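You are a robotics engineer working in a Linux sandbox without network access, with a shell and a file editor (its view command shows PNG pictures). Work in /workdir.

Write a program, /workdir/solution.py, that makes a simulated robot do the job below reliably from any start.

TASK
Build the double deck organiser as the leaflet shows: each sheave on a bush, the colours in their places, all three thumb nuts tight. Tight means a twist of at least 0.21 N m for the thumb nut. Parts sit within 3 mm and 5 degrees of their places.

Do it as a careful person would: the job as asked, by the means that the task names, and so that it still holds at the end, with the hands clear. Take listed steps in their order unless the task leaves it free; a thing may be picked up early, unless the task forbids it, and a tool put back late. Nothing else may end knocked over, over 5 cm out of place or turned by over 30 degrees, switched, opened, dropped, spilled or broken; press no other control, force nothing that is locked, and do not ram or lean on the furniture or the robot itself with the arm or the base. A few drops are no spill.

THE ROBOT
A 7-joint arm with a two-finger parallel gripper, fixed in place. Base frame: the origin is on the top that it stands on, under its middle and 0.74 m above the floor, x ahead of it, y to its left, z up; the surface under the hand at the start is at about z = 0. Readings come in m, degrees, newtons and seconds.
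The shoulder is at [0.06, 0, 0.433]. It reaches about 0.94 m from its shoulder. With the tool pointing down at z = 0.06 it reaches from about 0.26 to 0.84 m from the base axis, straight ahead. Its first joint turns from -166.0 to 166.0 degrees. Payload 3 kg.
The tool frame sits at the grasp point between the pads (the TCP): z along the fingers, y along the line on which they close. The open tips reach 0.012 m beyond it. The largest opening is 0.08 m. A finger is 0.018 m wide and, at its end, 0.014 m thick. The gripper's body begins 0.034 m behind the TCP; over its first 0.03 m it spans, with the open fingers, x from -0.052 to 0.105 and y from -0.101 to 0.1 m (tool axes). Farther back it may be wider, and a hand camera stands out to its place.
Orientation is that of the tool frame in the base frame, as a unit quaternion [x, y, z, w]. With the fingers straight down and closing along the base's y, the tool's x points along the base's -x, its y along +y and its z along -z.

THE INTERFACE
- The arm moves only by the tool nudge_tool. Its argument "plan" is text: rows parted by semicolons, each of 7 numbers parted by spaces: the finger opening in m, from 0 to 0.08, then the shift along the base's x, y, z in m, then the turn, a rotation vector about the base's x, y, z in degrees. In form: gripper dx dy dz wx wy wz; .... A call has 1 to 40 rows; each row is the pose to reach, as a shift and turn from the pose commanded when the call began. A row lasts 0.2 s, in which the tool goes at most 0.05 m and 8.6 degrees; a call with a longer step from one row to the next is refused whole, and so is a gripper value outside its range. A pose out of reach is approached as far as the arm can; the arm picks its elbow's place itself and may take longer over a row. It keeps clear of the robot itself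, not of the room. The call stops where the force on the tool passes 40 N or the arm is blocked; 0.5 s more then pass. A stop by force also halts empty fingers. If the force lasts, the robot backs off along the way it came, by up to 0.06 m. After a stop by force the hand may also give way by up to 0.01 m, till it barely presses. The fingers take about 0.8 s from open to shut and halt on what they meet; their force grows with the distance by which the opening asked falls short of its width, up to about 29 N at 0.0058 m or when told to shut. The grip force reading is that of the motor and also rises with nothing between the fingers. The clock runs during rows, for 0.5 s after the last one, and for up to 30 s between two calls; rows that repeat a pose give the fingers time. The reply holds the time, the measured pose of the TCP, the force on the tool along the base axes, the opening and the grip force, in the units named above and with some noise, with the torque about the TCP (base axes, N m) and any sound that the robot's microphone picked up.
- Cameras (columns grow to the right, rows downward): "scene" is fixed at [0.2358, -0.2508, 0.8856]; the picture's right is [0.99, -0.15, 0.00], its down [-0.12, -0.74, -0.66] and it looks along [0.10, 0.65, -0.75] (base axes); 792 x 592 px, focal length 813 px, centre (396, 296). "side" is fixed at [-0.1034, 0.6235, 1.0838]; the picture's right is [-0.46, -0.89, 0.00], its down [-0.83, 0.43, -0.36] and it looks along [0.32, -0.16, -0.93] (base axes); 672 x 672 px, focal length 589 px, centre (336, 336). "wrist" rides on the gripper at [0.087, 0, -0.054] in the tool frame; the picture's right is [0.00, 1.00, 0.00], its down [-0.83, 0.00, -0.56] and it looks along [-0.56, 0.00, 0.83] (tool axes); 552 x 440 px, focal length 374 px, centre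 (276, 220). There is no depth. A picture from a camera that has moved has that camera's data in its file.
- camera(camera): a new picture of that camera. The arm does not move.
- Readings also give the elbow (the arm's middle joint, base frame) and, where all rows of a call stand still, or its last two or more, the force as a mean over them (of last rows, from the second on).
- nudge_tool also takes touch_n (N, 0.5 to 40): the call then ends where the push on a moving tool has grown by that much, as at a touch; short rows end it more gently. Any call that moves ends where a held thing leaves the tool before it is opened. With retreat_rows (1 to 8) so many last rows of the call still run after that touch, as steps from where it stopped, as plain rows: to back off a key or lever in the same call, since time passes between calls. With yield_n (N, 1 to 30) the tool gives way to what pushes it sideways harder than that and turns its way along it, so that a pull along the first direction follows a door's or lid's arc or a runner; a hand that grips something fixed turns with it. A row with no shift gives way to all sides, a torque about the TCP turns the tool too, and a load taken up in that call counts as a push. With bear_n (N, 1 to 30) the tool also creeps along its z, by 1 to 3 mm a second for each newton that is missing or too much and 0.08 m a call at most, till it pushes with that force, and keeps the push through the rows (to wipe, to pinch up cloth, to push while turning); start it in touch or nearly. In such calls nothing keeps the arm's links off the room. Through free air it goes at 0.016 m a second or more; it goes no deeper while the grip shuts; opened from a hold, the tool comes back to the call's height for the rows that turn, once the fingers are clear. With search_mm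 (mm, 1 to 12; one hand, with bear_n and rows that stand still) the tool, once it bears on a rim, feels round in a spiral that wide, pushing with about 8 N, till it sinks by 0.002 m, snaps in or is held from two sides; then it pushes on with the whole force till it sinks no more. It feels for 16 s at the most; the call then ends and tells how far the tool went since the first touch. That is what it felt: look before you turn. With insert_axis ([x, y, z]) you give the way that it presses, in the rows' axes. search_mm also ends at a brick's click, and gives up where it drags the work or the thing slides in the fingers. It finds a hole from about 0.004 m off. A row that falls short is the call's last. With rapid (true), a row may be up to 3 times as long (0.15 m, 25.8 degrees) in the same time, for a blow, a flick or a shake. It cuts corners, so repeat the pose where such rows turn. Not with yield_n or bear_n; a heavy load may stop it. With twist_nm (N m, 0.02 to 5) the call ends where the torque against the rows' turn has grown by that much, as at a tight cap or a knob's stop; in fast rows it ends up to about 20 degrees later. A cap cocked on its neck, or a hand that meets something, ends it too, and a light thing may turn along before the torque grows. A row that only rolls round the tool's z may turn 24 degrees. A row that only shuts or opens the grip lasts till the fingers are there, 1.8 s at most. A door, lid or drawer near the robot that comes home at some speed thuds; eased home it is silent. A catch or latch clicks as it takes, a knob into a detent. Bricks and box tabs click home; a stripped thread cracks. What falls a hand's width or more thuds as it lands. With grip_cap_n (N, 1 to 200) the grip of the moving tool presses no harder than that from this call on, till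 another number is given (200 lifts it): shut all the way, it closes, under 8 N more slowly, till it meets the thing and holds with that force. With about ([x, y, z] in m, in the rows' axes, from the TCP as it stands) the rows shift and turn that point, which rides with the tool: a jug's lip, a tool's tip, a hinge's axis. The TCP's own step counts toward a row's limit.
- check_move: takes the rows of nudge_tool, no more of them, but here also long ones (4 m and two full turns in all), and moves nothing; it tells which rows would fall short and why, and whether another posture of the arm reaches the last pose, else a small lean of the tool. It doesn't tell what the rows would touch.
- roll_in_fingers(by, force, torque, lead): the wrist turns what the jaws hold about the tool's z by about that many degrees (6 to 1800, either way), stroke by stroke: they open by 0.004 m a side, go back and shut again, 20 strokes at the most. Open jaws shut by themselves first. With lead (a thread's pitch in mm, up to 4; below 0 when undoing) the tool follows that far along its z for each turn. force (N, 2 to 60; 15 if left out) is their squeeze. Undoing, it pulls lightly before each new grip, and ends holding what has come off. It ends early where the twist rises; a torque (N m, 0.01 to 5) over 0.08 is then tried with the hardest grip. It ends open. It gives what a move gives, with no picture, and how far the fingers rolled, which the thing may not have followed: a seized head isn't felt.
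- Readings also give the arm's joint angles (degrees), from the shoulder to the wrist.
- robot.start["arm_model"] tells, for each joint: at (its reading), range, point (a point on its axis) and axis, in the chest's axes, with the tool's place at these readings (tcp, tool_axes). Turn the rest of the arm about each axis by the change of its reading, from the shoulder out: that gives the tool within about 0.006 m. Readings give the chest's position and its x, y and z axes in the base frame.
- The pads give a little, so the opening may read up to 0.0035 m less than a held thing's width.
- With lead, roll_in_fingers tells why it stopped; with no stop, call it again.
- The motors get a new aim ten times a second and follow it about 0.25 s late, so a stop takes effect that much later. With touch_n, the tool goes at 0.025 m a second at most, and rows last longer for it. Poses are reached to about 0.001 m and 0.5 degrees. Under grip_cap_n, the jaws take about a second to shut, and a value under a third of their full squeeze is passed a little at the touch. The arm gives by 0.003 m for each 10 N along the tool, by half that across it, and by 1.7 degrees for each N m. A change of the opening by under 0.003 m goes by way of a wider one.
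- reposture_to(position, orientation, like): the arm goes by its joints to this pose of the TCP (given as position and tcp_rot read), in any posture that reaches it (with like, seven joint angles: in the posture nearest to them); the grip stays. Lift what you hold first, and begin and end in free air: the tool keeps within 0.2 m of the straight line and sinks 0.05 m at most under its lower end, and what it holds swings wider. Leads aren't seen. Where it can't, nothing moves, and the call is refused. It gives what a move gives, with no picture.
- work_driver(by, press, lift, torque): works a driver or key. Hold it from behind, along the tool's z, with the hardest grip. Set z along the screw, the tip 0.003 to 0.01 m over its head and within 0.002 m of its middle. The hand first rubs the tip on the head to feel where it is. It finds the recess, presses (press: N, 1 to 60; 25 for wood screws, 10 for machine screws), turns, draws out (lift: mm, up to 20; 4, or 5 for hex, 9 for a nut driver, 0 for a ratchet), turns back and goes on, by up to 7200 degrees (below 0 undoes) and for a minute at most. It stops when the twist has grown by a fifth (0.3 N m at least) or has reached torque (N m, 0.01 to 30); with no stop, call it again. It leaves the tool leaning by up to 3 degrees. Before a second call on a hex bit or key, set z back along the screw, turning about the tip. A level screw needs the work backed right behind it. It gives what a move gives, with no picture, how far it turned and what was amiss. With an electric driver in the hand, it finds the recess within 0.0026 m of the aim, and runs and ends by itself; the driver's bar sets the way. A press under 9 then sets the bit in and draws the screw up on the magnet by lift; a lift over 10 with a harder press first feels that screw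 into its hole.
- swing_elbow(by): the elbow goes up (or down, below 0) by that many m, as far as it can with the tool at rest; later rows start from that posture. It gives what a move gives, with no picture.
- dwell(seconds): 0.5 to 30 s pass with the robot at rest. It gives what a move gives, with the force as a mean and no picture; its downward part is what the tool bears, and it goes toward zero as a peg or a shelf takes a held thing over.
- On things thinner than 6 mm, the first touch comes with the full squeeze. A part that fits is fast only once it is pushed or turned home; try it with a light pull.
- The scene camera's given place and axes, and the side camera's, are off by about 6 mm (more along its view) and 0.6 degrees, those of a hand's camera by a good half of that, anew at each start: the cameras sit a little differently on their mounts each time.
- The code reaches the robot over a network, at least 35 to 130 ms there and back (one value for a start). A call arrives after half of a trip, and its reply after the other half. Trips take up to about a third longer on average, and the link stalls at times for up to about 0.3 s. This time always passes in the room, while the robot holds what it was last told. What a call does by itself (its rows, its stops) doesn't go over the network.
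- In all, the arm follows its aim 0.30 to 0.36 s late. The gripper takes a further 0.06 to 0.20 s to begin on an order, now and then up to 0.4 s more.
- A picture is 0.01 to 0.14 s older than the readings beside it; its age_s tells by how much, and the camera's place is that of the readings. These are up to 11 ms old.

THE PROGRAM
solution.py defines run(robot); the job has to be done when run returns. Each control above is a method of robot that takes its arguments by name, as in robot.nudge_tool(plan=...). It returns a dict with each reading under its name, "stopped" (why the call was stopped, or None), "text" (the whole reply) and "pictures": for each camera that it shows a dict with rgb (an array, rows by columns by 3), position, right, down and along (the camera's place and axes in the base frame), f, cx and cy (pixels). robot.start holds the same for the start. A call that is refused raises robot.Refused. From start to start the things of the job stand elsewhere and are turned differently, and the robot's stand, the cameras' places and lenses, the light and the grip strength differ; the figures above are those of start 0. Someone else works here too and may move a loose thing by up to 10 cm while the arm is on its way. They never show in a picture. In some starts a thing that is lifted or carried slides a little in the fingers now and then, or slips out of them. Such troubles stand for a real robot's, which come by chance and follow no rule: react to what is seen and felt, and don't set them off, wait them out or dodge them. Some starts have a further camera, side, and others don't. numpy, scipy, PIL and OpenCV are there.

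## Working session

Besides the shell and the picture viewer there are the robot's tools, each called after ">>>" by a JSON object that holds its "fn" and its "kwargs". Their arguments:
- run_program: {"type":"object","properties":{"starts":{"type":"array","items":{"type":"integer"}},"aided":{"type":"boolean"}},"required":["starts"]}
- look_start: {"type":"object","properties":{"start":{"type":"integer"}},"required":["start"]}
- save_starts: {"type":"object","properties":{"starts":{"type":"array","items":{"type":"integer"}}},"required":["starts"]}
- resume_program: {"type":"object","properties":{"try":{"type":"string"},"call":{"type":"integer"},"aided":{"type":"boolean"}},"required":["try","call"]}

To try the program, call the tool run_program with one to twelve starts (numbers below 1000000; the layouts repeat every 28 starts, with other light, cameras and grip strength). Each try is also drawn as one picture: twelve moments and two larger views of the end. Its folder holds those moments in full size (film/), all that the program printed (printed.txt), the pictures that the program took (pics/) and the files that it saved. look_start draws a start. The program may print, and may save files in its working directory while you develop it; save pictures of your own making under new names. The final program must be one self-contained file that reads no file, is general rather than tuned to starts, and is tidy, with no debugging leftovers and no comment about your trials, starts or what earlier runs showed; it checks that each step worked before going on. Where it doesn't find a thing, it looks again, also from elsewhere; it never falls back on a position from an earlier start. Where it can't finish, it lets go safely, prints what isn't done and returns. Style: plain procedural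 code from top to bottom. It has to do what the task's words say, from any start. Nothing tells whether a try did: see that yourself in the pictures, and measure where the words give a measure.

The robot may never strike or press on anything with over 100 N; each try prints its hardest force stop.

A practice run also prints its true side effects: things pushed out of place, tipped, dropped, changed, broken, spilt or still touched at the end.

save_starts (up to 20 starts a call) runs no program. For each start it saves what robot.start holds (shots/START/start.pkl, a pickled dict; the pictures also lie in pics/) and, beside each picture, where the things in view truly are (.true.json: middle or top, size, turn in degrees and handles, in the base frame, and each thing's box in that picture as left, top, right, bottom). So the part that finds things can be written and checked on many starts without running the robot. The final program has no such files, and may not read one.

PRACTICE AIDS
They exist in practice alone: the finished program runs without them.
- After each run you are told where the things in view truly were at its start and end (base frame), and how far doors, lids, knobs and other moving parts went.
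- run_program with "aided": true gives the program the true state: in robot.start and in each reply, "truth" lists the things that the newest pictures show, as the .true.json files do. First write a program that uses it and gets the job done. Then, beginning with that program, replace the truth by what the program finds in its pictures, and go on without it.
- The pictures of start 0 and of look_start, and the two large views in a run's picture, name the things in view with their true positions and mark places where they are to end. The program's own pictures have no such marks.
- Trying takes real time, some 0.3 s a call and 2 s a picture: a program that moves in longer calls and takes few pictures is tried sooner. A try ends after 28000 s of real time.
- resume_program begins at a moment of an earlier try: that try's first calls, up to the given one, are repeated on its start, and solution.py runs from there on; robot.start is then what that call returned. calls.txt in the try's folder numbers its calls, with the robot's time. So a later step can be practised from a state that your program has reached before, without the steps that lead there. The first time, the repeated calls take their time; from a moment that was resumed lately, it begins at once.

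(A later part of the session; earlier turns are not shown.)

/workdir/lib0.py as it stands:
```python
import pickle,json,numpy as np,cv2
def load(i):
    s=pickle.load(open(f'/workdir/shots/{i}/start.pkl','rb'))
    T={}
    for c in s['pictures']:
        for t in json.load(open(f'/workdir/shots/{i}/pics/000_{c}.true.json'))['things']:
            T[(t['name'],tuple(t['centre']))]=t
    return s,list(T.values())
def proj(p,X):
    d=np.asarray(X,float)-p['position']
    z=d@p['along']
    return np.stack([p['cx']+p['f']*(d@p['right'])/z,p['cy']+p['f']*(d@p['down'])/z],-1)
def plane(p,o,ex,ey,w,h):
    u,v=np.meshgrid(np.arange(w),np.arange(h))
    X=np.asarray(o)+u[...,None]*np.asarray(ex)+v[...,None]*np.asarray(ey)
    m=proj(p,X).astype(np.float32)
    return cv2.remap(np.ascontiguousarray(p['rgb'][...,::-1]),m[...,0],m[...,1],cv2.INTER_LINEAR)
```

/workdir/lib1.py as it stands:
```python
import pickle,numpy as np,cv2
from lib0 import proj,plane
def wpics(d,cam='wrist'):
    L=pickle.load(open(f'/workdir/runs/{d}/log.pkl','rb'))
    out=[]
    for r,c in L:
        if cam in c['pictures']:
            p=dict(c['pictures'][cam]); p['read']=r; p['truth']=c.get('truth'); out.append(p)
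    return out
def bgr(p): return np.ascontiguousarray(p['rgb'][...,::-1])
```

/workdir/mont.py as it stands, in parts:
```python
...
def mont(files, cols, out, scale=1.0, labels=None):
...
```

View /workdir/v/a.png

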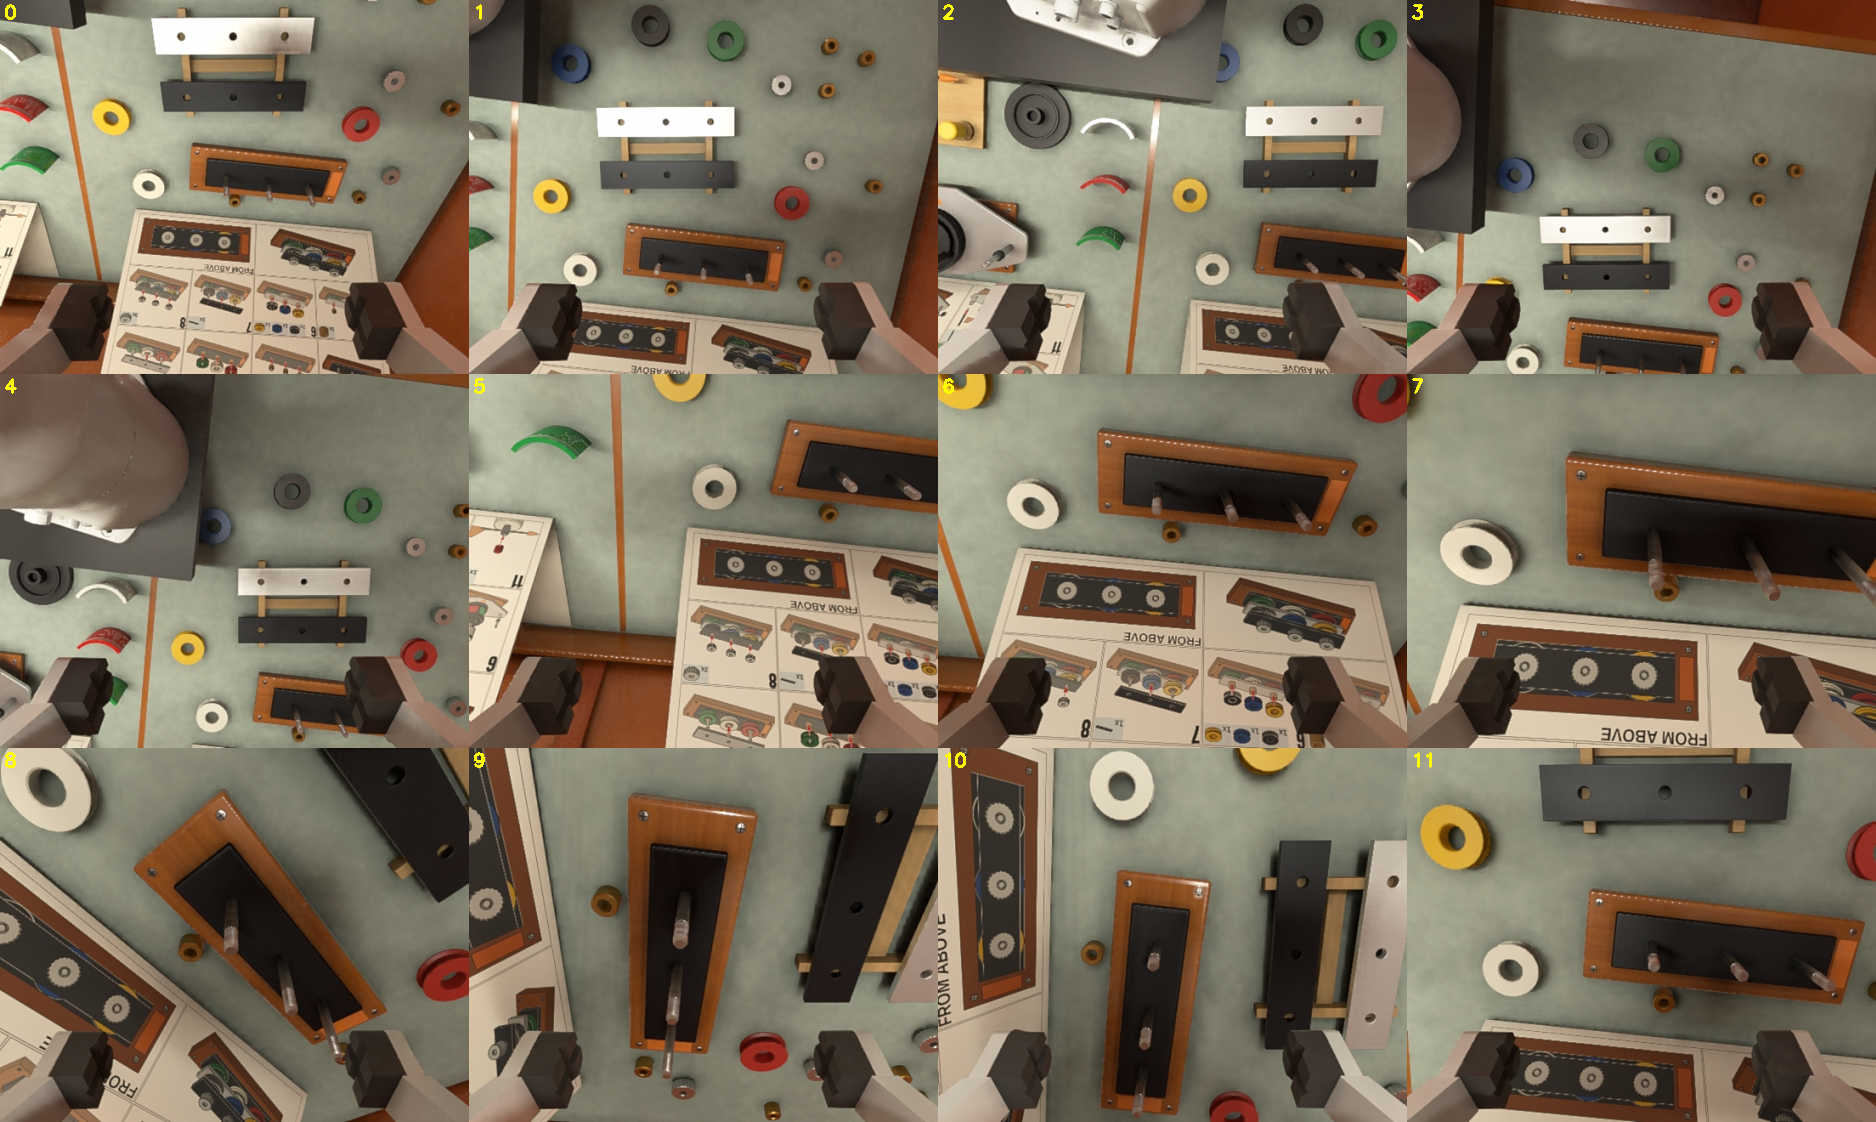

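View /workdir/v/c.png

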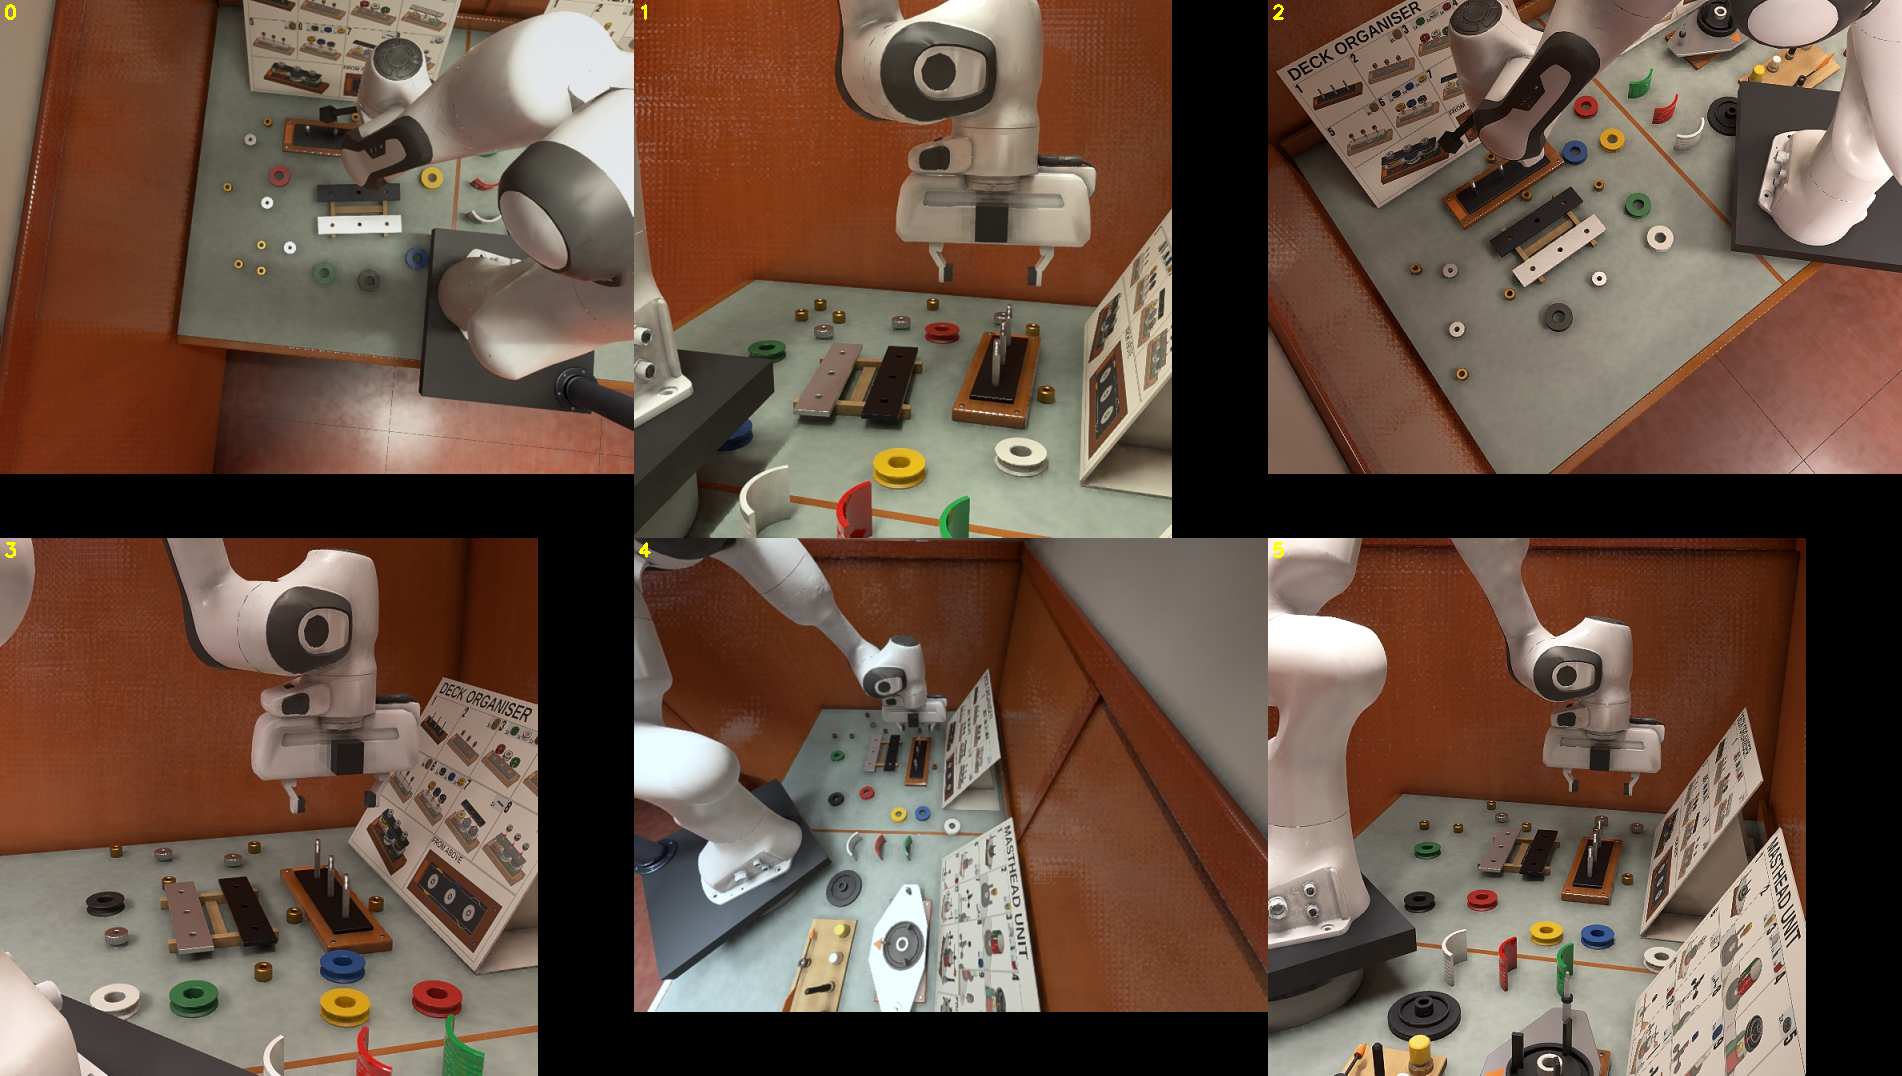

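```bash
cd /workdir; cat > calib0.py <<'E'
from lib1 import *
from scipy.spatial.transform import Rotation as Rot
from scipy.optimize import least_squares
def cam(p,d):
    R=np.column_stack([p['right'],p['down'],p['along']]); U,_,V=np.linalg.svd(R); R=U@V
    R2=R@Rot.from_rotvec(d[3:6]).as_matrix()
    q=dict(p); q['position']=p['position']+R@d[:3]; q['right'],q['down'],q['along']=R2.T
    if len(d)>6: q['f']=p['f']*(1+d[6])
    return q
def rays(p,uv,k=0):
    a=(uv[:,0]-p['cx'])/p['f']; b=(uv[:,1]-p['cy'])/p['f']; s=1+k*(a*a+b*b)
    r=(a*s)[:,None]*p['right']+(b*s)[:,None]*p['down']+p['along']; return r/np.linalg.norm(r,axis=1)[:,None]
def matches(P):
    sift=cv2.SIFT_create(contrastThreshold=0.02,enable_precise_upscale=True)
    F=[]
    for p in P:
        g=cv2.cvtColor(p['rgb'],cv2.COLOR_RGB2GRAY); m=np.full(g.shape,255,np.uint8); m[320:,:150]=0; m[320:,400:]=0
        k,d=sift.detectAndCompute(g,m); F.append((np.array([x.pt for x in k])+0.5,d))
    M=[]
    for i in range(len(P)):
        for j in range(i):
            mm=cv2.BFMatcher().knnMatch(F[i][1],F[j][1],k=2)
            mm=[a for a,b in mm if a.distance<0.7*b.distance]
            if len(mm)>8: M.append((i,j,F[i][0][[a.queryIdx for a in mm]],F[j][0][[a.trainIdx for a in mm]]))
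    return M
def res(d,P,M,pts=False):
    C=[cam(p,d) for p in P]; out=[];X=[]
    k=d[7] if len(d)>7 else 0
    for i,j,a,b in M:
        ra,rb=rays(C[i],a,k),rays(C[j],b,k); t=C[j]['position']-C[i]['position']
        n=np.cross(ra,rb); nn=np.linalg.norm(n,axis=1)+1e-9
        sa=(np.cross(t,rb)*n).sum(1)/nn**2; sb=(np.cross(t,ra)*n).sum(1)/nn**2
        out.append((n@t)/nn/np.hypot(sa,sb)*374); X.append(C[i]['position']+ra*sa[:,None])
    return (np.concatenate(out),np.concatenate(X)) if pts else np.concatenate(out)
def calib(P,n=6):
    M=matches(P)
    d=np.zeros(n)
    for s in (3,1,0.3):
        d=least_squares(res,d,args=(P,M),loss='cauchy',f_scale=s,x_scale=0.001).x
    return d,M
if __name__=='__main__':
    out={}
    for s in [0,1,3,7,13,19]:
        P=wpics(f'006_start{s}')
        for n in (6,8):
            d,M=calib(P,n); r=res(d,P,M)
            print(s,len(r),np.round(np.median(abs(r)),3),np.round(d[:3]*1000,2),np.round(np.degrees(d[3:6]),3),np.round(d[6:],4))
            if n==6: out[s]=d
        p=P[0]; R=Rot.from_quat(p['read']['tcp_rot']); print('  mount',np.round(np.mean([Rot.from_quat(p['read']['tcp_rot']).inv().apply(p['position']-p['read']['position']) for p in P],0)*1000,2),np.round(np.std([Rot.from_quat(p['read']['tcp_rot']).inv().apply(p['position']-p['read']['position']) for p in P],0)*1000,2),np.round(np.mean([Rot.from_quat(p['read']['tcp_rot']).inv().apply(p['along']) for p in P],0),4))
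    pickle.dump(out,open('cal.pkl','wb'))
E
python3 calib0.py
```

```text
0 2010 0.416 [-1.43  1.81  0.66] [ 0.643  0.096 -0.063] []
0 2010 0.403 [-1.43  1.91  0.12] [ 0.651  0.096 -0.056] [-0.0006 -0.0071]
  mount [ 86.19   0.47 -54.54] [0.51 0.5  0.18] [-5.630e-01 -3.000e-04  8.265e-01]
1 4197 2.922 [ 4.22 -3.64  0.43] [-0.429  0.147 -0.412] []
1 4197 2.914 [ 4.22 -3.67  1.11] [-0.422  0.148 -0.417] [-0.0006  0.005 ]
  mount [ 86.58  -1.07 -54.88] [0.92 0.58 0.26] [-5.627e-01 -7.000e-04  8.267e-01]
3 2218 0.403 [-1.12  1.94  2.66] [-0.115  0.131 -0.169] []
3 2218 0.407 [-1.13  1.9   1.91] [-0.136  0.13  -0.162] [ 0.0011 -0.0043]
  mount [ 86.98   1.02 -54.78] [0.94 0.55 0.24] [-0.5626  0.0012  0.8267]
7 3612 11.216 [ 0.05 -1.42 -4.2 ] [0.02  0.119 0.185] []
7 3612 11.134 [-0.02 -1.55 -4.94] [-0.011  0.13   0.191] [ 0.0016 -0.0017]
  mount [ 87.35   1.06 -54.88] [0.9  0.65 0.33] [-5.621e-01 -5.000e-04  8.271e-01]
13 3088 16.391 [ 2.07 -2.12 -3.82] [-0.295  0.014  0.121] []
13 3088 16.357 [ 2.05 -2.2  -4.26] [-0.316  0.019  0.12 ] [0.0016 0.0012]
  mount [ 87.    -1.02 -54.71] [0.82 0.62 0.25] [-5.614e-01 -3.000e-04  8.275e-01]
19 4059 0.748 [ 1.99 -0.57  1.1 ] [ 0.309  0.118 -0.238] []
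19 4059 0.739 [ 2.   -0.62  0.71] [ 0.292  0.114 -0.235] [ 0.001  -0.0008]
  mount [ 87.64   0.1  -54.36] [0.61 0.64 0.29] [-0.5629 -0.001   0.8265]
```

```bash
cd /workdir; cat > solution.py <<'E'
import numpy as np, time, pickle
from scipy.spatial.transform import Rotation as Rot
def run(robot):
    out=open('out.txt','w')
    cmd=np.array(robot.start['position'])
    def go(p,n,hold,smooth=False):
        nonlocal cmd
        d=np.array(p)-cmd
        s=(np.arange(n)+1)/n
        if smooth: s=s*s*(3-2*s)
        s=list(s)+[1]*hold
        r=robot.nudge_tool(plan=";".join("0.08 "+" ".join(f"{v:.5f}" for v in d*k)+" 0 0 0" for k in s))
        cmd=np.array(p)
        L=[(r['clock'],np.round((np.array(r['position'])-cmd)*1000,1).tolist(),r['tcp_rot'])]
        for i in range(7):
            r=robot.dwell(seconds=0.5); L.append((r['clock'],np.round((np.array(r['position'])-cmd)*1000,1).tolist()))
        print(p,n,hold,smooth,L,file=out)
    go([0.3,0.45,0.2],10,0)
    go([0.3,0.45,0.12],2,0)
    go([0.2,0.45,0.12],3,0)
    go([0.3,0.45,0.12],8,0,True)
    go([0.3,0.35,0.12],8,0,True)
    go([0.3,0.45,0.12],15,0,True)
    go([0.3,0.45,0.10],5,0,True)
    go([0.301,0.45,0.10],1,0,True)
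    go([0.301,0.4505,0.10],1,0,True)
    go([0.301,0.4505,0.09],5,0,False)
    for i in range(8):
        r=robot.camera(camera='wrist'); print(r['pictures']['wrist']['position'],r['pictures']['wrist']['along'],r['pictures']['wrist']['age_s'],file=out)
    out.close()
E
```

```text
(no output)
```

>>> {"fn": "run_program", "kwargs": {"starts": [1]}}

```text
start 1: the program ran to its end; ended at 97 s after 88 calls; force stops 0; side effects: none; picture: runs/007_start1/film.png
truly, at the start (base frame, m): axle bush middle [0.03, 0.427, 0.008], turned -16.0 degrees; red sheave middle [0.085, 0.32, 0.007], turned 130.0 degrees; axle bush middle [0.124, 0.539, 0.008], turned -1.0 degrees; white sheave middle [0.246, 0.279, 0.007], turned 9.0 degrees; axle bush middle [0.414, 0.254, 0.008], turned 2.0 degrees; green sheave middle [0.17, 0.244, 0.007], turned -68.0 degrees; middle plate middle [0.188, 0.425, 0.017], turned -90.0 degrees; axle bush middle [0.021, 0.545, 0.008], turned -73.0 degrees; yellow sheave middle [0.272, 0.158, 0.007], turned -90.0 degrees; axle bush middle [0.09, 0.404, 0.008], turned -51.0 degrees; blue sheave middle [0.321, 0.243, 0.007], turned 14.0 degrees; axle bush middle [0.27, 0.55, 0.008], turned 123.0 degrees; black sheave middle [0.531, 0.132, 0.007], turned 81.0 degrees; cover plate middle [0.262, 0.425, 0.017], turned -90.0 degrees; thumb nut middle [0.395, 0.644, 0.008], turned -132.0 degrees; thumb nut middle [0.092, 0.676, 0.008], turned 96.0 degrees
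truly, at the end (base frame, m): axle bush middle [0.03, 0.427, 0.008], turned -16.0 degrees; red sheave middle [0.085, 0.32, 0.007], turned 130.0 degrees; axle bush middle [0.124, 0.539, 0.008], turned -1.0 degrees; white sheave middle [0.246, 0.279, 0.007], turned 9.0 degrees; axle bush middle [0.414, 0.254, 0.008], turned 2.0 degrees; green sheave middle [0.17, 0.244, 0.007], turned -68.0 degrees; middle plate middle [0.188, 0.425, 0.017], turned -90.0 degrees; axle bush middle [0.021, 0.545, 0.008], turned -73.0 degrees; yellow sheave middle [0.272, 0.158, 0.007], turned -90.0 degrees; axle bush middle [0.09, 0.404, 0.008], turned -51.0 degrees; blue sheave middle [0.321, 0.243, 0.007], turned 14.0 degrees; axle bush middle [0.27, 0.55, 0.008], turned 123.0 degrees; black sheave middle [0.531, 0.132, 0.007], turned 81.0 degrees; cover plate middle [0.262, 0.425, 0.017], turned -90.0 degrees; thumb nut middle [0.395, 0.644, 0.008], turned -132.0 degrees; thumb nut middle [0.092, 0.676, 0.008], turned 96.0 degrees
```

```bash
cd /workdir; cat runs/007*/out.txt
```

```text
[0.3, 0.45, 0.2] 10 0 False [(2.8, [-1.2, 0.9, 0.7], [0.0, 1.0, 0.0, 0.0]), (3.9, [-1.2, 1.3, 0.1]), (4.9, [-1.2, 1.3, 0.1]), (6.0, [-1.2, 1.3, 0.1]), (7.1, [-1.2, 1.3, 0.1]), (8.2, [-1.2, 1.3, 0.1]), (9.3, [-1.2, 1.3, 0.1]), (10.4, [-1.2, 1.3, 0.1])]
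[0.3, 0.45, 0.12] 2 0 False [(11.6, [-0.1, 1.0, -0.3], [0.0, 1.0, 0.0, 0.0]), (12.8, [-0.5, 0.6, -0.7]), (13.9, [-0.5, 0.6, -0.7]), (15.0, [-0.5, 0.6, -0.7]), (16.1, [-0.5, 0.6, -0.7]), (17.2, [-0.5, 0.6, -0.7]), (18.3, [-0.5, 0.6, -0.7]), (19.4, [-0.5, 0.6, -0.7])]
[0.2, 0.45, 0.12] 3 0 False [(20.7, [-1.8, -3.9, -3.0], [0.0, 1.0, 0.0, 0.001]), (21.8, [-1.5, -3.9, -3.1]), (22.9, [-1.5, -3.9, -3.1]), (24.0, [-1.5, -3.9, -3.1]), (25.1, [-1.5, -3.9, -3.1]), (26.2, [-1.5, -3.9, -3.1]), (27.3, [-1.5, -3.9, -3.1]), (28.4, [-1.4, -3.9, -3.1])]
[0.3, 0.45, 0.12] 8 0 True [(30.8, [-0.1, -0.4, -0.1], [0.0, 1.0, 0.0, 0.0]), (31.9, [-0.4, -0.3, -0.1]), (33.0, [-0.4, -0.2, -0.1]), (34.0, [-0.4, -0.3, -0.1]), (35.2, [-0.4, -0.3, -0.1]), (36.3, [-0.4, -0.3, -0.1]), (37.4, [-0.4, -0.3, -0.1]), (38.4, [-0.4, -0.3, -0.1])]
[0.3, 0.35, 0.12] 8 0 True [(40.8, [0.2, -0.5, -0.4], [0.0, 1.0, 0.0, 0.0]), (41.9, [0.1, -0.5, -0.5]), (43.0, [0.1, -0.5, -0.5]), (44.1, [0.1, -0.4, -0.5]), (45.2, [0.1, -0.5, -0.5]), (46.3, [0.1, -0.4, -0.5]), (47.4, [0.1, -0.5, -0.5]), (48.5, [0.1, -0.4, -0.5])]
[0.3, 0.45, 0.12] 15 0 True [(52.2, [0.3, -0.5, -0.9], [0.0, 1.0, 0.0, 0.0]), (53.3, [0.2, -0.6, -0.9]), (54.4, [0.2, -0.6, -0.9]), (55.5, [0.2, -0.6, -0.9]), (56.6, [0.2, -0.6, -0.9]), (57.7, [0.2, -0.6, -0.9]), (58.8, [0.2, -0.6, -0.9]), (59.9, [0.2, -0.6, -0.9])]
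[0.3, 0.45, 0.1] 5 0 True [(61.6, [-0.7, -1.2, 0.6], [0.0, 1.0, 0.0, 0.0]), (62.7, [-0.6, -1.2, 0.8]), (63.8, [-0.6, -1.2, 0.7]), (64.9, [-0.6, -1.2, 0.7]), (66.0, [-0.6, -1.2, 0.7]), (67.1, [-0.6, -1.2, 0.7]), (68.2, [-0.6, -1.2, 0.7]), (69.3, [-0.6, -1.2, 0.7])]
[0.301, 0.45, 0.1] 1 0 True [(70.2, [-0.6, -0.7, 0.7], [0.0, 1.0, 0.0, 0.0]), (71.3, [-0.7, -0.7, 0.7]), (72.4, [-0.7, -0.7, 0.7]), (73.5, [-0.7, -0.7, 0.7]), (74.6, [-0.7, -0.7, 0.7]), (75.7, [-0.7, -0.7, 0.7]), (76.8, [-0.7, -0.7, 0.7]), (77.9, [-0.7, -0.7, 0.7])]
[0.301, 0.4505, 0.1] 1 0 True [(78.9, [0.2, -0.8, 0.6], [0.0, 1.0, 0.0, 0.0]), (80.0, [0.1, -0.8, 0.6]), (81.1, [0.1, -0.8, 0.6]), (82.2, [0.1, -0.8, 0.6]), (83.2, [0.1, -0.8, 0.6]), (84.3, [0.1, -0.8, 0.6]), (85.4, [0.1, -0.8, 0.6]), (86.5, [0.1, -0.8, 0.6])]
[0.301, 0.4505, 0.09] 5 0 False [(88.3, [-0.8, 0.2, 0.9], [0.0, 1.0, 0.0, 0.0]), (89.4, [-0.8, 0.1, 1.0]), (90.5, [-0.8, 0.2, 1.0]), (91.5, [-0.8, 0.2, 1.0]), (92.6, [-0.8, 0.1, 1.0]), (94.0, [-0.8, 0.1, 1.0]), (95.0, [-0.8, 0.1, 1.0]), (96.1, [-0.8, 0.2, 1.0])]
[0.2142 0.4495 0.1458] [ 0.5631 -0.0009 -0.8263] 0.037
[0.2142 0.4494 0.1458] [ 0.5631 -0.0009 -0.8263] 0.048
[0.2142 0.4495 0.1458] [ 0.5631 -0.0009 -0.8264] 0.024
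[0.2142 0.4495 0.1458] [ 0.5631 -0.0009 -0.8264] 0.044
[0.2142 0.4495 0.1458] [ 0.5631 -0.0009 -0.8263] 0.031
[0.2142 0.4495 0.1458] [ 0.5631 -0.0009 -0.8263] 0.031
[0.2142 0.4495 0.1458] [ 0.5631 -0.0009 -0.8263] 0.051
[0.2142 0.4495 0.1458] [ 0.5631 -0.0009 -0.8264] 0.028
```

```bash
cd /workdir; cat > t.py <<'E'
from lib1 import *
from scipy.spatial.transform import Rotation as Rot
for s in [0,1,3,7,13,19]:
    P=wpics(f'006_start{s}')
    A=[];b=[];Ms=[]
    for p in P:
        R=Rot.from_quat(p['read']['tcp_rot']).as_matrix()
        A.append(np.c_[R,np.eye(3)]); b.append(p['position']-p['read']['position'])
        Ms.append(Rot.from_matrix(R.T@np.column_stack([p['right'],p['down'],p['along']])))
    x=np.linalg.lstsq(np.vstack(A),np.concatenate(b),rcond=None)[0]
    r=(np.vstack(A)@x-np.concatenate(b)).reshape(-1,3)
    M=Rot.concatenate(Ms); m=M.mean()
    print(s,np.round(x*1000,2),np.round(r.std(0)*1000,2),np.round(m.as_rotvec(degrees=True),2),np.round((M*m.inv()).as_rotvec(degrees=True).std(0),3))
    if s==1:
        for p in P: print(np.round(Rot.from_quat(p['read']['tcp_rot']).inv().apply(p['position']-p['read']['position'])*1000,1))
E
python3 t.py
```

```text
0 [ 8.648e+01 -4.000e-02 -5.302e+01  6.900e-01  7.400e-01  1.450e+00] [0.15 0.11 0.14] [-26.81 -26.86  87.04] [0.069 0.059 0.043]
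1 [ 8.663e+01  2.000e-02 -5.319e+01  6.000e-01 -1.410e+00  1.700e+00] [0.15 0.1  0.2 ] [-26.79 -26.85  87.08] [0.052 0.051 0.034]
[ 86.2  -1.3 -54.8]
[ 87.   -1.4 -54.8]
[ 86.7  -1.3 -55. ]
[ 86.9  -1.2 -54.8]
[ 86.5  -1.4 -54.8]
[ 86.   -1.5 -55.2]
[ 86.1  -1.4 -55. ]
[ 85.9  -1.6 -55.1]
[ 87.3  -1.3 -54.5]
[ 87.9  -0.6 -55. ]
[ 88.6  -0.7 -54.2]
[ 86.5  -1.4 -55.2]
[ 85.1  -0.6 -55.2]
[ 85.3   0.7 -54.9]
3 [ 86.55  -0.15 -53.43   0.57   1.48   1.43] [0.12 0.2  0.13] [-26.85 -26.77  86.98] [0.048 0.03  0.037]
7 [ 8.667e+01 -8.000e-02 -5.327e+01  1.520e+00 -5.500e-01  1.730e+00] [0.15 0.1  0.21] [-26.78 -26.81  87.12] [0.057 0.053 0.03 ]
13 [ 8.655e+01  3.000e-02 -5.338e+01 -1.440e+00 -2.000e-02  1.440e+00] [0.13 0.14 0.17] [-26.74 -26.76  87.09] [0.056 0.053 0.043]
19 [ 8.657e+01 -7.000e-02 -5.316e+01 -7.800e-01  8.900e-01  1.430e+00] [0.18 0.12 0.15] [-26.8  -26.87  87.12] [0.058 0.035 0.051]
```

```bash
cd /workdir; cat > calib0.py <<'E'
from lib1 import *
from scipy.spatial.transform import Rotation as Rot
from scipy.optimize import least_squares
MOUNT=np.array([0,-0.0866*0.8262+0.0532*0.5634,0.0866*0.5634+0.0532*0.8262])*[1,1,-1]
def cam(p,d):
    R=np.column_stack([p['right'],p['down'],p['along']]); U,_,V=np.linalg.svd(R); R=U@V
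    R2=R@Rot.from_rotvec(d[3:6]).as_matrix()
    q=dict(p); q['position']=np.array(p['read']['position'])+R@(MOUNT+d[:3]); q['right'],q['down'],q['along']=R2.T
    if len(d)>6: q['f']=p['f']*(1+d[6])
    return q
def rays(p,uv,k=0):
    a=(uv[:,0]-p['cx'])/p['f']; b=(uv[:,1]-p['cy'])/p['f']; s=1+k*(a*a+b*b)
    r=(a*s)[:,None]*p['right']+(b*s)[:,None]*p['down']+p['along']; return r/np.linalg.norm(r,axis=1)[:,None]
def matches(P):
    sift=cv2.SIFT_create(contrastThreshold=0.02,enable_precise_upscale=True)
    F=[]
    for p in P:
        g=cv2.cvtColor(p['rgb'],cv2.COLOR_RGB2GRAY); m=np.full(g.shape,255,np.uint8); m[320:,:150]=0; m[320:,400:]=0
        k,d=sift.detectAndCompute(g,m); F.append((np.array([x.pt for x in k]),d))
    M=[]
    for i in range(len(P)):
        for j in range(i):
            mm=cv2.BFMatcher().knnMatch(F[i][1],F[j][1],k=2)
            mm=[a for a,b in mm if a.distance<0.7*b.distance]
            if len(mm)>8: M.append((i,j,F[i][0][[a.queryIdx for a in mm]],F[j][0][[a.trainIdx for a in mm]]))
    return M
def res(d,P,M,pts=False):
    C=[cam(p,d) for p in P]; out=[];X=[]
    k=d[7] if len(d)>7 else 0
    for i,j,a,b in M:
        ra,rb=rays(C[i],a,k),rays(C[j],b,k); t=C[j]['position']-C[i]['position']
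        n=np.cross(ra,rb); nn=np.linalg.norm(n,axis=1)+1e-9
        sa=(np.cross(t,rb)*n).sum(1)/nn**2; sb=(np.cross(t,ra)*n).sum(1)/nn**2
        out.append((n@t)/nn/np.hypot(sa,sb)*374); X.append(C[i]['position']+ra*sa[:,None])
    return (np.concatenate(out),np.concatenate(X)) if pts else np.concatenate(out)
def calib(P,n=6):
    M=matches(P)
    d=np.zeros(n)
    for s in (3,1,0.3):
        d=least_squares(res,d,args=(P,M),loss='cauchy',f_scale=s,x_scale=0.001).x
    return d,M
if __name__=='__main__':
    out={}
    for s in [0,1,3,7,13,19]:
        P=wpics(f'006_start{s}')
        for n in (6,8):
            d,M=calib(P,n); r,X=res(d,P,M,True); ok=abs(r)<1
            z=X[ok,2]; z=z[abs(z)<0.004]
            print(s,len(r),ok.sum(),np.round(np.median(abs(r[ok])),3),np.round(d[:3]*1000,2),np.round(np.degrees(d[3:6]),3),np.round(d[6:],4),len(z),np.round(np.median(z)*1000,2))
            if n==6: out[s]=d
    pickle.dump(out,open('cal.pkl','wb'))
E
python3 calib0.py
cat > t.py <<'E'
from calib0 import *; from mont import *
D=pickle.load(open('cal.pkl','rb'))
P=[cam(p,D[1]) for p in wpics('006_start1')]
o=np.array([0.374,0.425,0.0]); r=0.00025
rows=[]
for z,k in [(0.012,7),(0.018,11),(0.012,10)]:
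    im=plane(P[k],o+[0.06,0.14,z],[0,-r,0],[-r,0,0],1120,480); im=(255*(im/255)**0.6).astype(np.uint8)
    for x in range(0,1120,40): cv2.line(im,(x,0),(x,8 if x%200!=160 else 16),(255,255,0),1)
    rows.append(im)
cv2.imwrite('v/a.png',np.vstack(rows))
E
python3 t.py
```

```text
0 2010 1250 0.172 [-1.31  1.42  1.16] [ 0.523  0.162 -0.096] [] 32 0.72
0 2010 1246 0.177 [-1.31  1.47  1.1 ] [ 0.532  0.163 -0.094] [-0.0008 -0.0029] 33 0.68
1 4197 1946 0.178 [ 4.01 -3.62  0.52] [-0.501  0.259 -0.373] [] 42 0.96
1 4197 1944 0.175 [ 4.   -3.55  0.57] [-0.485  0.26  -0.373] [-0.0009 -0.0022] 41 0.78
3 2218 1361 0.198 [-1.08  1.52  3.05] [-0.221  0.191 -0.185] [] 21 -0.01
3 2218 1362 0.199 [-1.07  1.44  2.47] [-0.249  0.186 -0.179] [ 0.0017 -0.0009] 21 -0.49
7 3612 1271 0.21 [-0.24 -1.71 -4.02] [-0.066  0.21   0.246] [] 45 0.9
7 3612 1275 0.209 [-0.26 -1.86 -5.36] [-0.114  0.212  0.248] [ 0.0032 -0.0017] 44 0.92
13 3088 948 0.207 [ 1.93 -2.14 -3.7 ] [-0.381  0.126  0.168] [] 37 0.77
13 3088 953 0.209 [ 1.91 -2.28 -4.45] [-0.417  0.131  0.164] [0.003  0.0035] 39 1.3
19 4059 2156 0.217 [ 1.69 -1.04  1.96] [ 0.24   0.215 -0.293] [] 51 1.03
19 4059 2155 0.218 [ 1.7  -1.11  1.53] [ 0.219  0.213 -0.289] [ 0.0014 -0.0002] 48 0.74
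```

View /workdir/v/a.png

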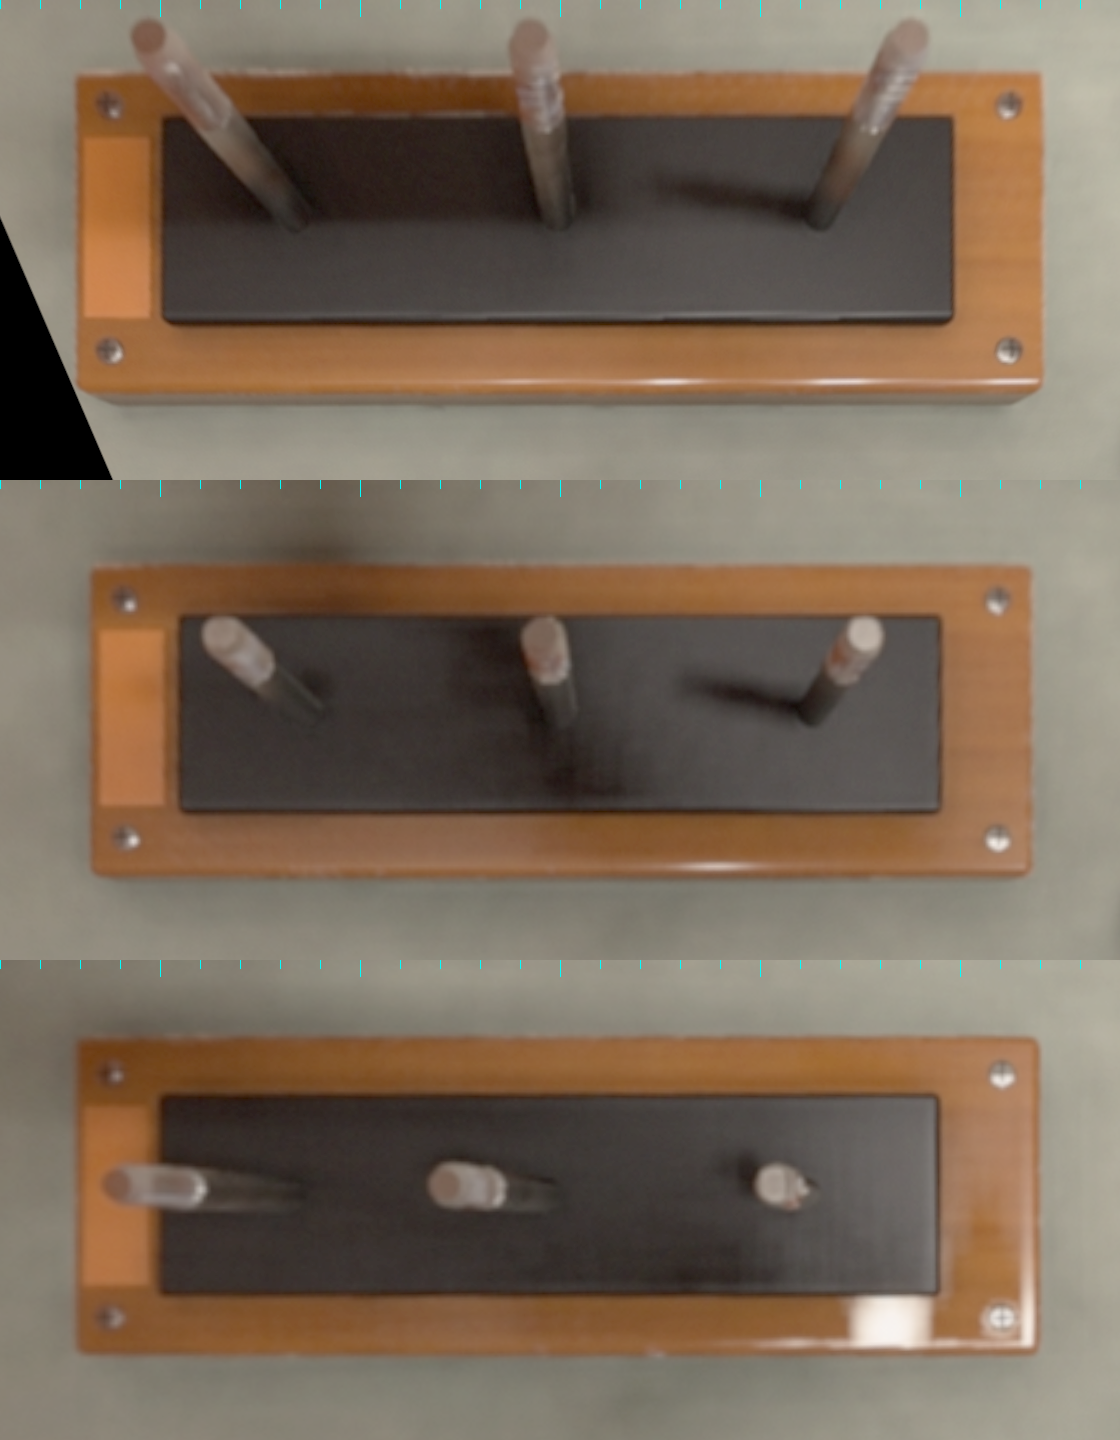

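```bash
cd /workdir; cat > t.py <<'E'
from calib0 import *; from mont import *
from scipy.ndimage import map_coordinates
D=pickle.load(open('cal.pkl','rb'))
def edges(img,uv,n,L):
    s=np.arange(-L,L+0.01,0.5)
    q=uv[:,None]+s[None,:,None]*n[:,None]
    v=cv2.remap(img,q[...,0].astype(np.float32),q[...,1].astype(np.float32),cv2.INTER_CUBIC)
    g=np.linalg.norm(v[:,2:]-v[:,:-2],axis=2); k=np.clip(g.argmax(1),1,g.shape[1]-2); i=np.arange(len(k))
    a,b,c=g[i,k-1],g[i,k],g[i,k+1]; o=np.clip(0.5*(a-c)/(a-2*b+c-1e-9),-1,1)
    ok=(uv[:,0]>5)&(uv[:,0]<546)&(uv[:,1]>5)&(uv[:,1]<434)&~((uv[:,1]>325)&(abs(uv[:,0]-276)>130))
    return s[k+1]+0.5*o,b*ok
def box(L,W,z0,z1,c):
    X=[];T=[]
    for ax,sg in [(0,1),(0,-1),(1,1),(1,-1)]:
        h=[L/2,W/2]; t=np.linspace(-1,1,40 if ax else 14)*0.9
        p=np.zeros((len(t),3)); p[:,ax]=sg*h[ax]; p[:,1-ax]=t*h[1-ax]; p[:,2]=z0 if c[ax]*sg>h[ax] else z1
        X.append(p); T.append(np.tile(np.eye(3)[1-ax],(len(t),1)))
    return np.vstack(X),np.vstack(T)
def circ(c,r,n=24):
    a=np.arange(n)*2*np.pi/n
    return c+r*np.c_[np.cos(a),np.sin(a),0*a],np.c_[-np.sin(a),np.cos(a),0*a]
names='x y yaw Lw Ww zw Lb Wb zb sx sy sr pitch zs rs ox'.split()
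for s,c0 in [(1,[0.374,0.425,90]),(0,[0.375,0.45,90]),(3,None),(7,None),(13,None),(19,None)]:
    P0=wpics(f'006_start{s}')[6:]
    P=[cam(p,D[s]) for p in P0]
    # initial from wood blob
    p=P[0]; t=np.array(p['read']['position']); im=plane(p,[t[0]-0.2,t[1]-0.2,0.016],[0.001,0,0],[0,0.001,0],400,400).astype(float)
    m=((im[...,2]>1.7*im[...,0])&(im[...,2]>1.35*im[...,1])&(im[...,2]>40)).astype(np.uint8)
    cs,_=cv2.findContours(cv2.morphologyEx(m,cv2.MORPH_CLOSE,np.ones((9,9))),cv2.RETR_EXTERNAL,cv2.CHAIN_APPROX_NONE)
    rr=min([cv2.minAreaRect(c) for c in cs],key=lambda r:abs(max(r[1])-240)+abs(min(r[1])-80))
    x=np.array([t[0]-0.2+rr[0][0]/1000,t[1]-0.2+rr[0][1]/1000,np.radians(rr[2]+(90 if rr[1][0]<rr[1][1] else 0)),0.236,0.078,0.015,0.19,0.048,0.02,0.11,0.03,0.0033,0.062,0.08,0.003,0]); x=np.r_[x,D[s]]
    def model(x,p,parts):
        R=Rot.from_euler('z',x[2]).as_matrix(); o=np.array([x[0],x[1],0]); c=R.T@(p['position']-o)
        Ls=[]
        if 'b' in parts: Ls.append(box(x[6],x[7],x[5],x[8],c))
        if 'w' in parts:
            X,T=box(x[3],x[4],-1,x[5],c); Ls.append((X[X[:,2]>0],T[X[:,2]>0]))
        if 's' in parts: Ls+= [circ(np.array([a*x[9],b*x[10],x[5]]),x[11],12) for a in (1,-1) for b in (1,-1)]
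        return np.vstack([l[0] for l in Ls])@R.T+o,np.vstack([l[1] for l in Ls])@R.T
    I=[cv2.GaussianBlur(p['rgb'].astype(np.float32),(0,0),0.7) for p in P]
    for L,free in [(8,[0,1,2]),(5,[0,1,2]),(4,[0,1,2,3,4,5,6,7,8]),(3,[0,1,2,3,4,5,6,7,8,9,10,11]),(2,[0,1,2,3,4,5,6,7,8,9,10,11]),(2,[0,1,2,3,4,5,6,7,8,9,10,11])]:
        obs=[]; x0=x.copy()
        for p0,im in zip(P0,I):
            p=cam(p0,x[16:]); X,T=model(x,p,'bws'); uv=proj(p,X); t=proj(p,X+T*1e-4)-uv; t/=np.linalg.norm(t,axis=1)[:,None]; n=t[:,::-1]*[1,-1]
            o,w=edges(im,uv,n,L); obs.append((uv+o[:,None]*n,n,w>6))
        def f(y):
            z=x0.copy(); z[free]=y; out=[]
            for p0,(q,n,ok) in zip(P0,obs):
                p=cam(p0,z[16:]); X,_=model(z,p,'bws')
                out.append((((proj(p,X)-q)*n).sum(1)*ok) if len(X)==len(q) else ok*1.0)
            return np.concatenate(out)
        r=least_squares(f,x[free],loss='cauchy',f_scale=0.4,x_scale=0.001); x[free]=r.x
    print(s,{k:round(v*1000,2) for k,v in zip(names[:12],x)},np.median(abs(r.fun[r.fun!=0])))
    np.save(f'base{s}.npy',x)
    # stud tips: overlay by height
    R=Rot.from_euler('z',x[2]).as_matrix(); o=np.array([x[0],x[1],0])
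    if s in (1,):
      ims=[]
      for z in [0.074,0.078,0.082]:
        for k in range(1,8):
            r_=0.0001; im=plane(P[k],o+R@[-0.012,-0.012,z],R@[r_,0,0],R@[0,r_,0],240,240); cv2.circle(im,(120,120),30,(0,255,0),1); ims.append(im)
      mont(ims,7,'v/a.png')
E
python3 t.py
```

```text
1 {'x': np.float64(375.12), 'y': np.float64(424.93), 'yaw': np.float64(1571.89), 'Lw': np.float64(236.9), 'Ww': np.float64(77.9), 'zw': np.float64(15.76), 'Lb': np.float64(189.03), 'Wb': np.float64(48.85), 'zb': np.float64(20.98), 'sx': np.float64(110.24), 'sy': np.float64(30.03), 'sr': np.float64(3.07)} 0.334581054177051
0 {'x': np.float64(388.56), 'y': np.float64(425.19), 'yaw': np.float64(1572.1), 'Lw': np.float64(238.41), 'Ww': np.float64(77.74), 'zw': np.float64(14.26), 'Lb': np.float64(195.53), 'Wb': np.float64(51.49), 'zb': np.float64(14.59), 'sx': np.float64(109.91), 'sy': np.float64(30.48), 'sr': np.float64(5.23)} 0.32725740420451715
3 {'x': np.float64(565.99), 'y': np.float64(35.38), 'yaw': np.float64(786.24), 'Lw': np.float64(238.3), 'Ww': np.float64(78.59), 'zw': np.float64(14.23), 'Lb': np.float64(189.36), 'Wb': np.float64(49.26), 'zb': np.float64(20.21), 'sx': np.float64(110.79), 'sy': np.float64(30.15), 'sr': np.float64(2.75)} 0.2786992109325447
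7 {'x': np.float64(35.45), 'y': np.float64(-565.44), 'yaw': np.float64(2355.73), 'Lw': np.float64(237.13), 'Ww': np.float64(77.96), 'zw': np.float64(15.13), 'Lb': np.float64(188.83), 'Wb': np.float64(48.83), 'zb': np.float64(20.31), 'sx': np.float64(110.27), 'sy': np.float64(30.2), 'sr': np.float64(2.96)} 0.3898528664079699
13 {'x': np.float64(374.71), 'y': np.float64(-338.23), 'yaw': np.float64(3143.93), 'Lw': np.float64(237.35), 'Ww': np.float64(77.18), 'zw': np.float64(15.32), 'Lb': np.float64(189.43), 'Wb': np.float64(51.47), 'zb': np.float64(14.19), 'sx': np.float64(107.93), 'sy': np.float64(30.3), 'sr': np.float64(5.51)} 0.3350460511419951
19 {'x': np.float64(575.33), 'y': np.float64(25.08), 'yaw': np.float64(786.1), 'Lw': np.float64(237.87), 'Ww': np.float64(78.54), 'zw': np.float64(13.81), 'Lb': np.float64(193.82), 'Wb': np.float64(50.76), 'zb': np.float64(13.85), 'sx': np.float64(109.7), 'sy': np.float64(30.27), 'sr': np.float64(5.56)} 0.3509629995162341
```

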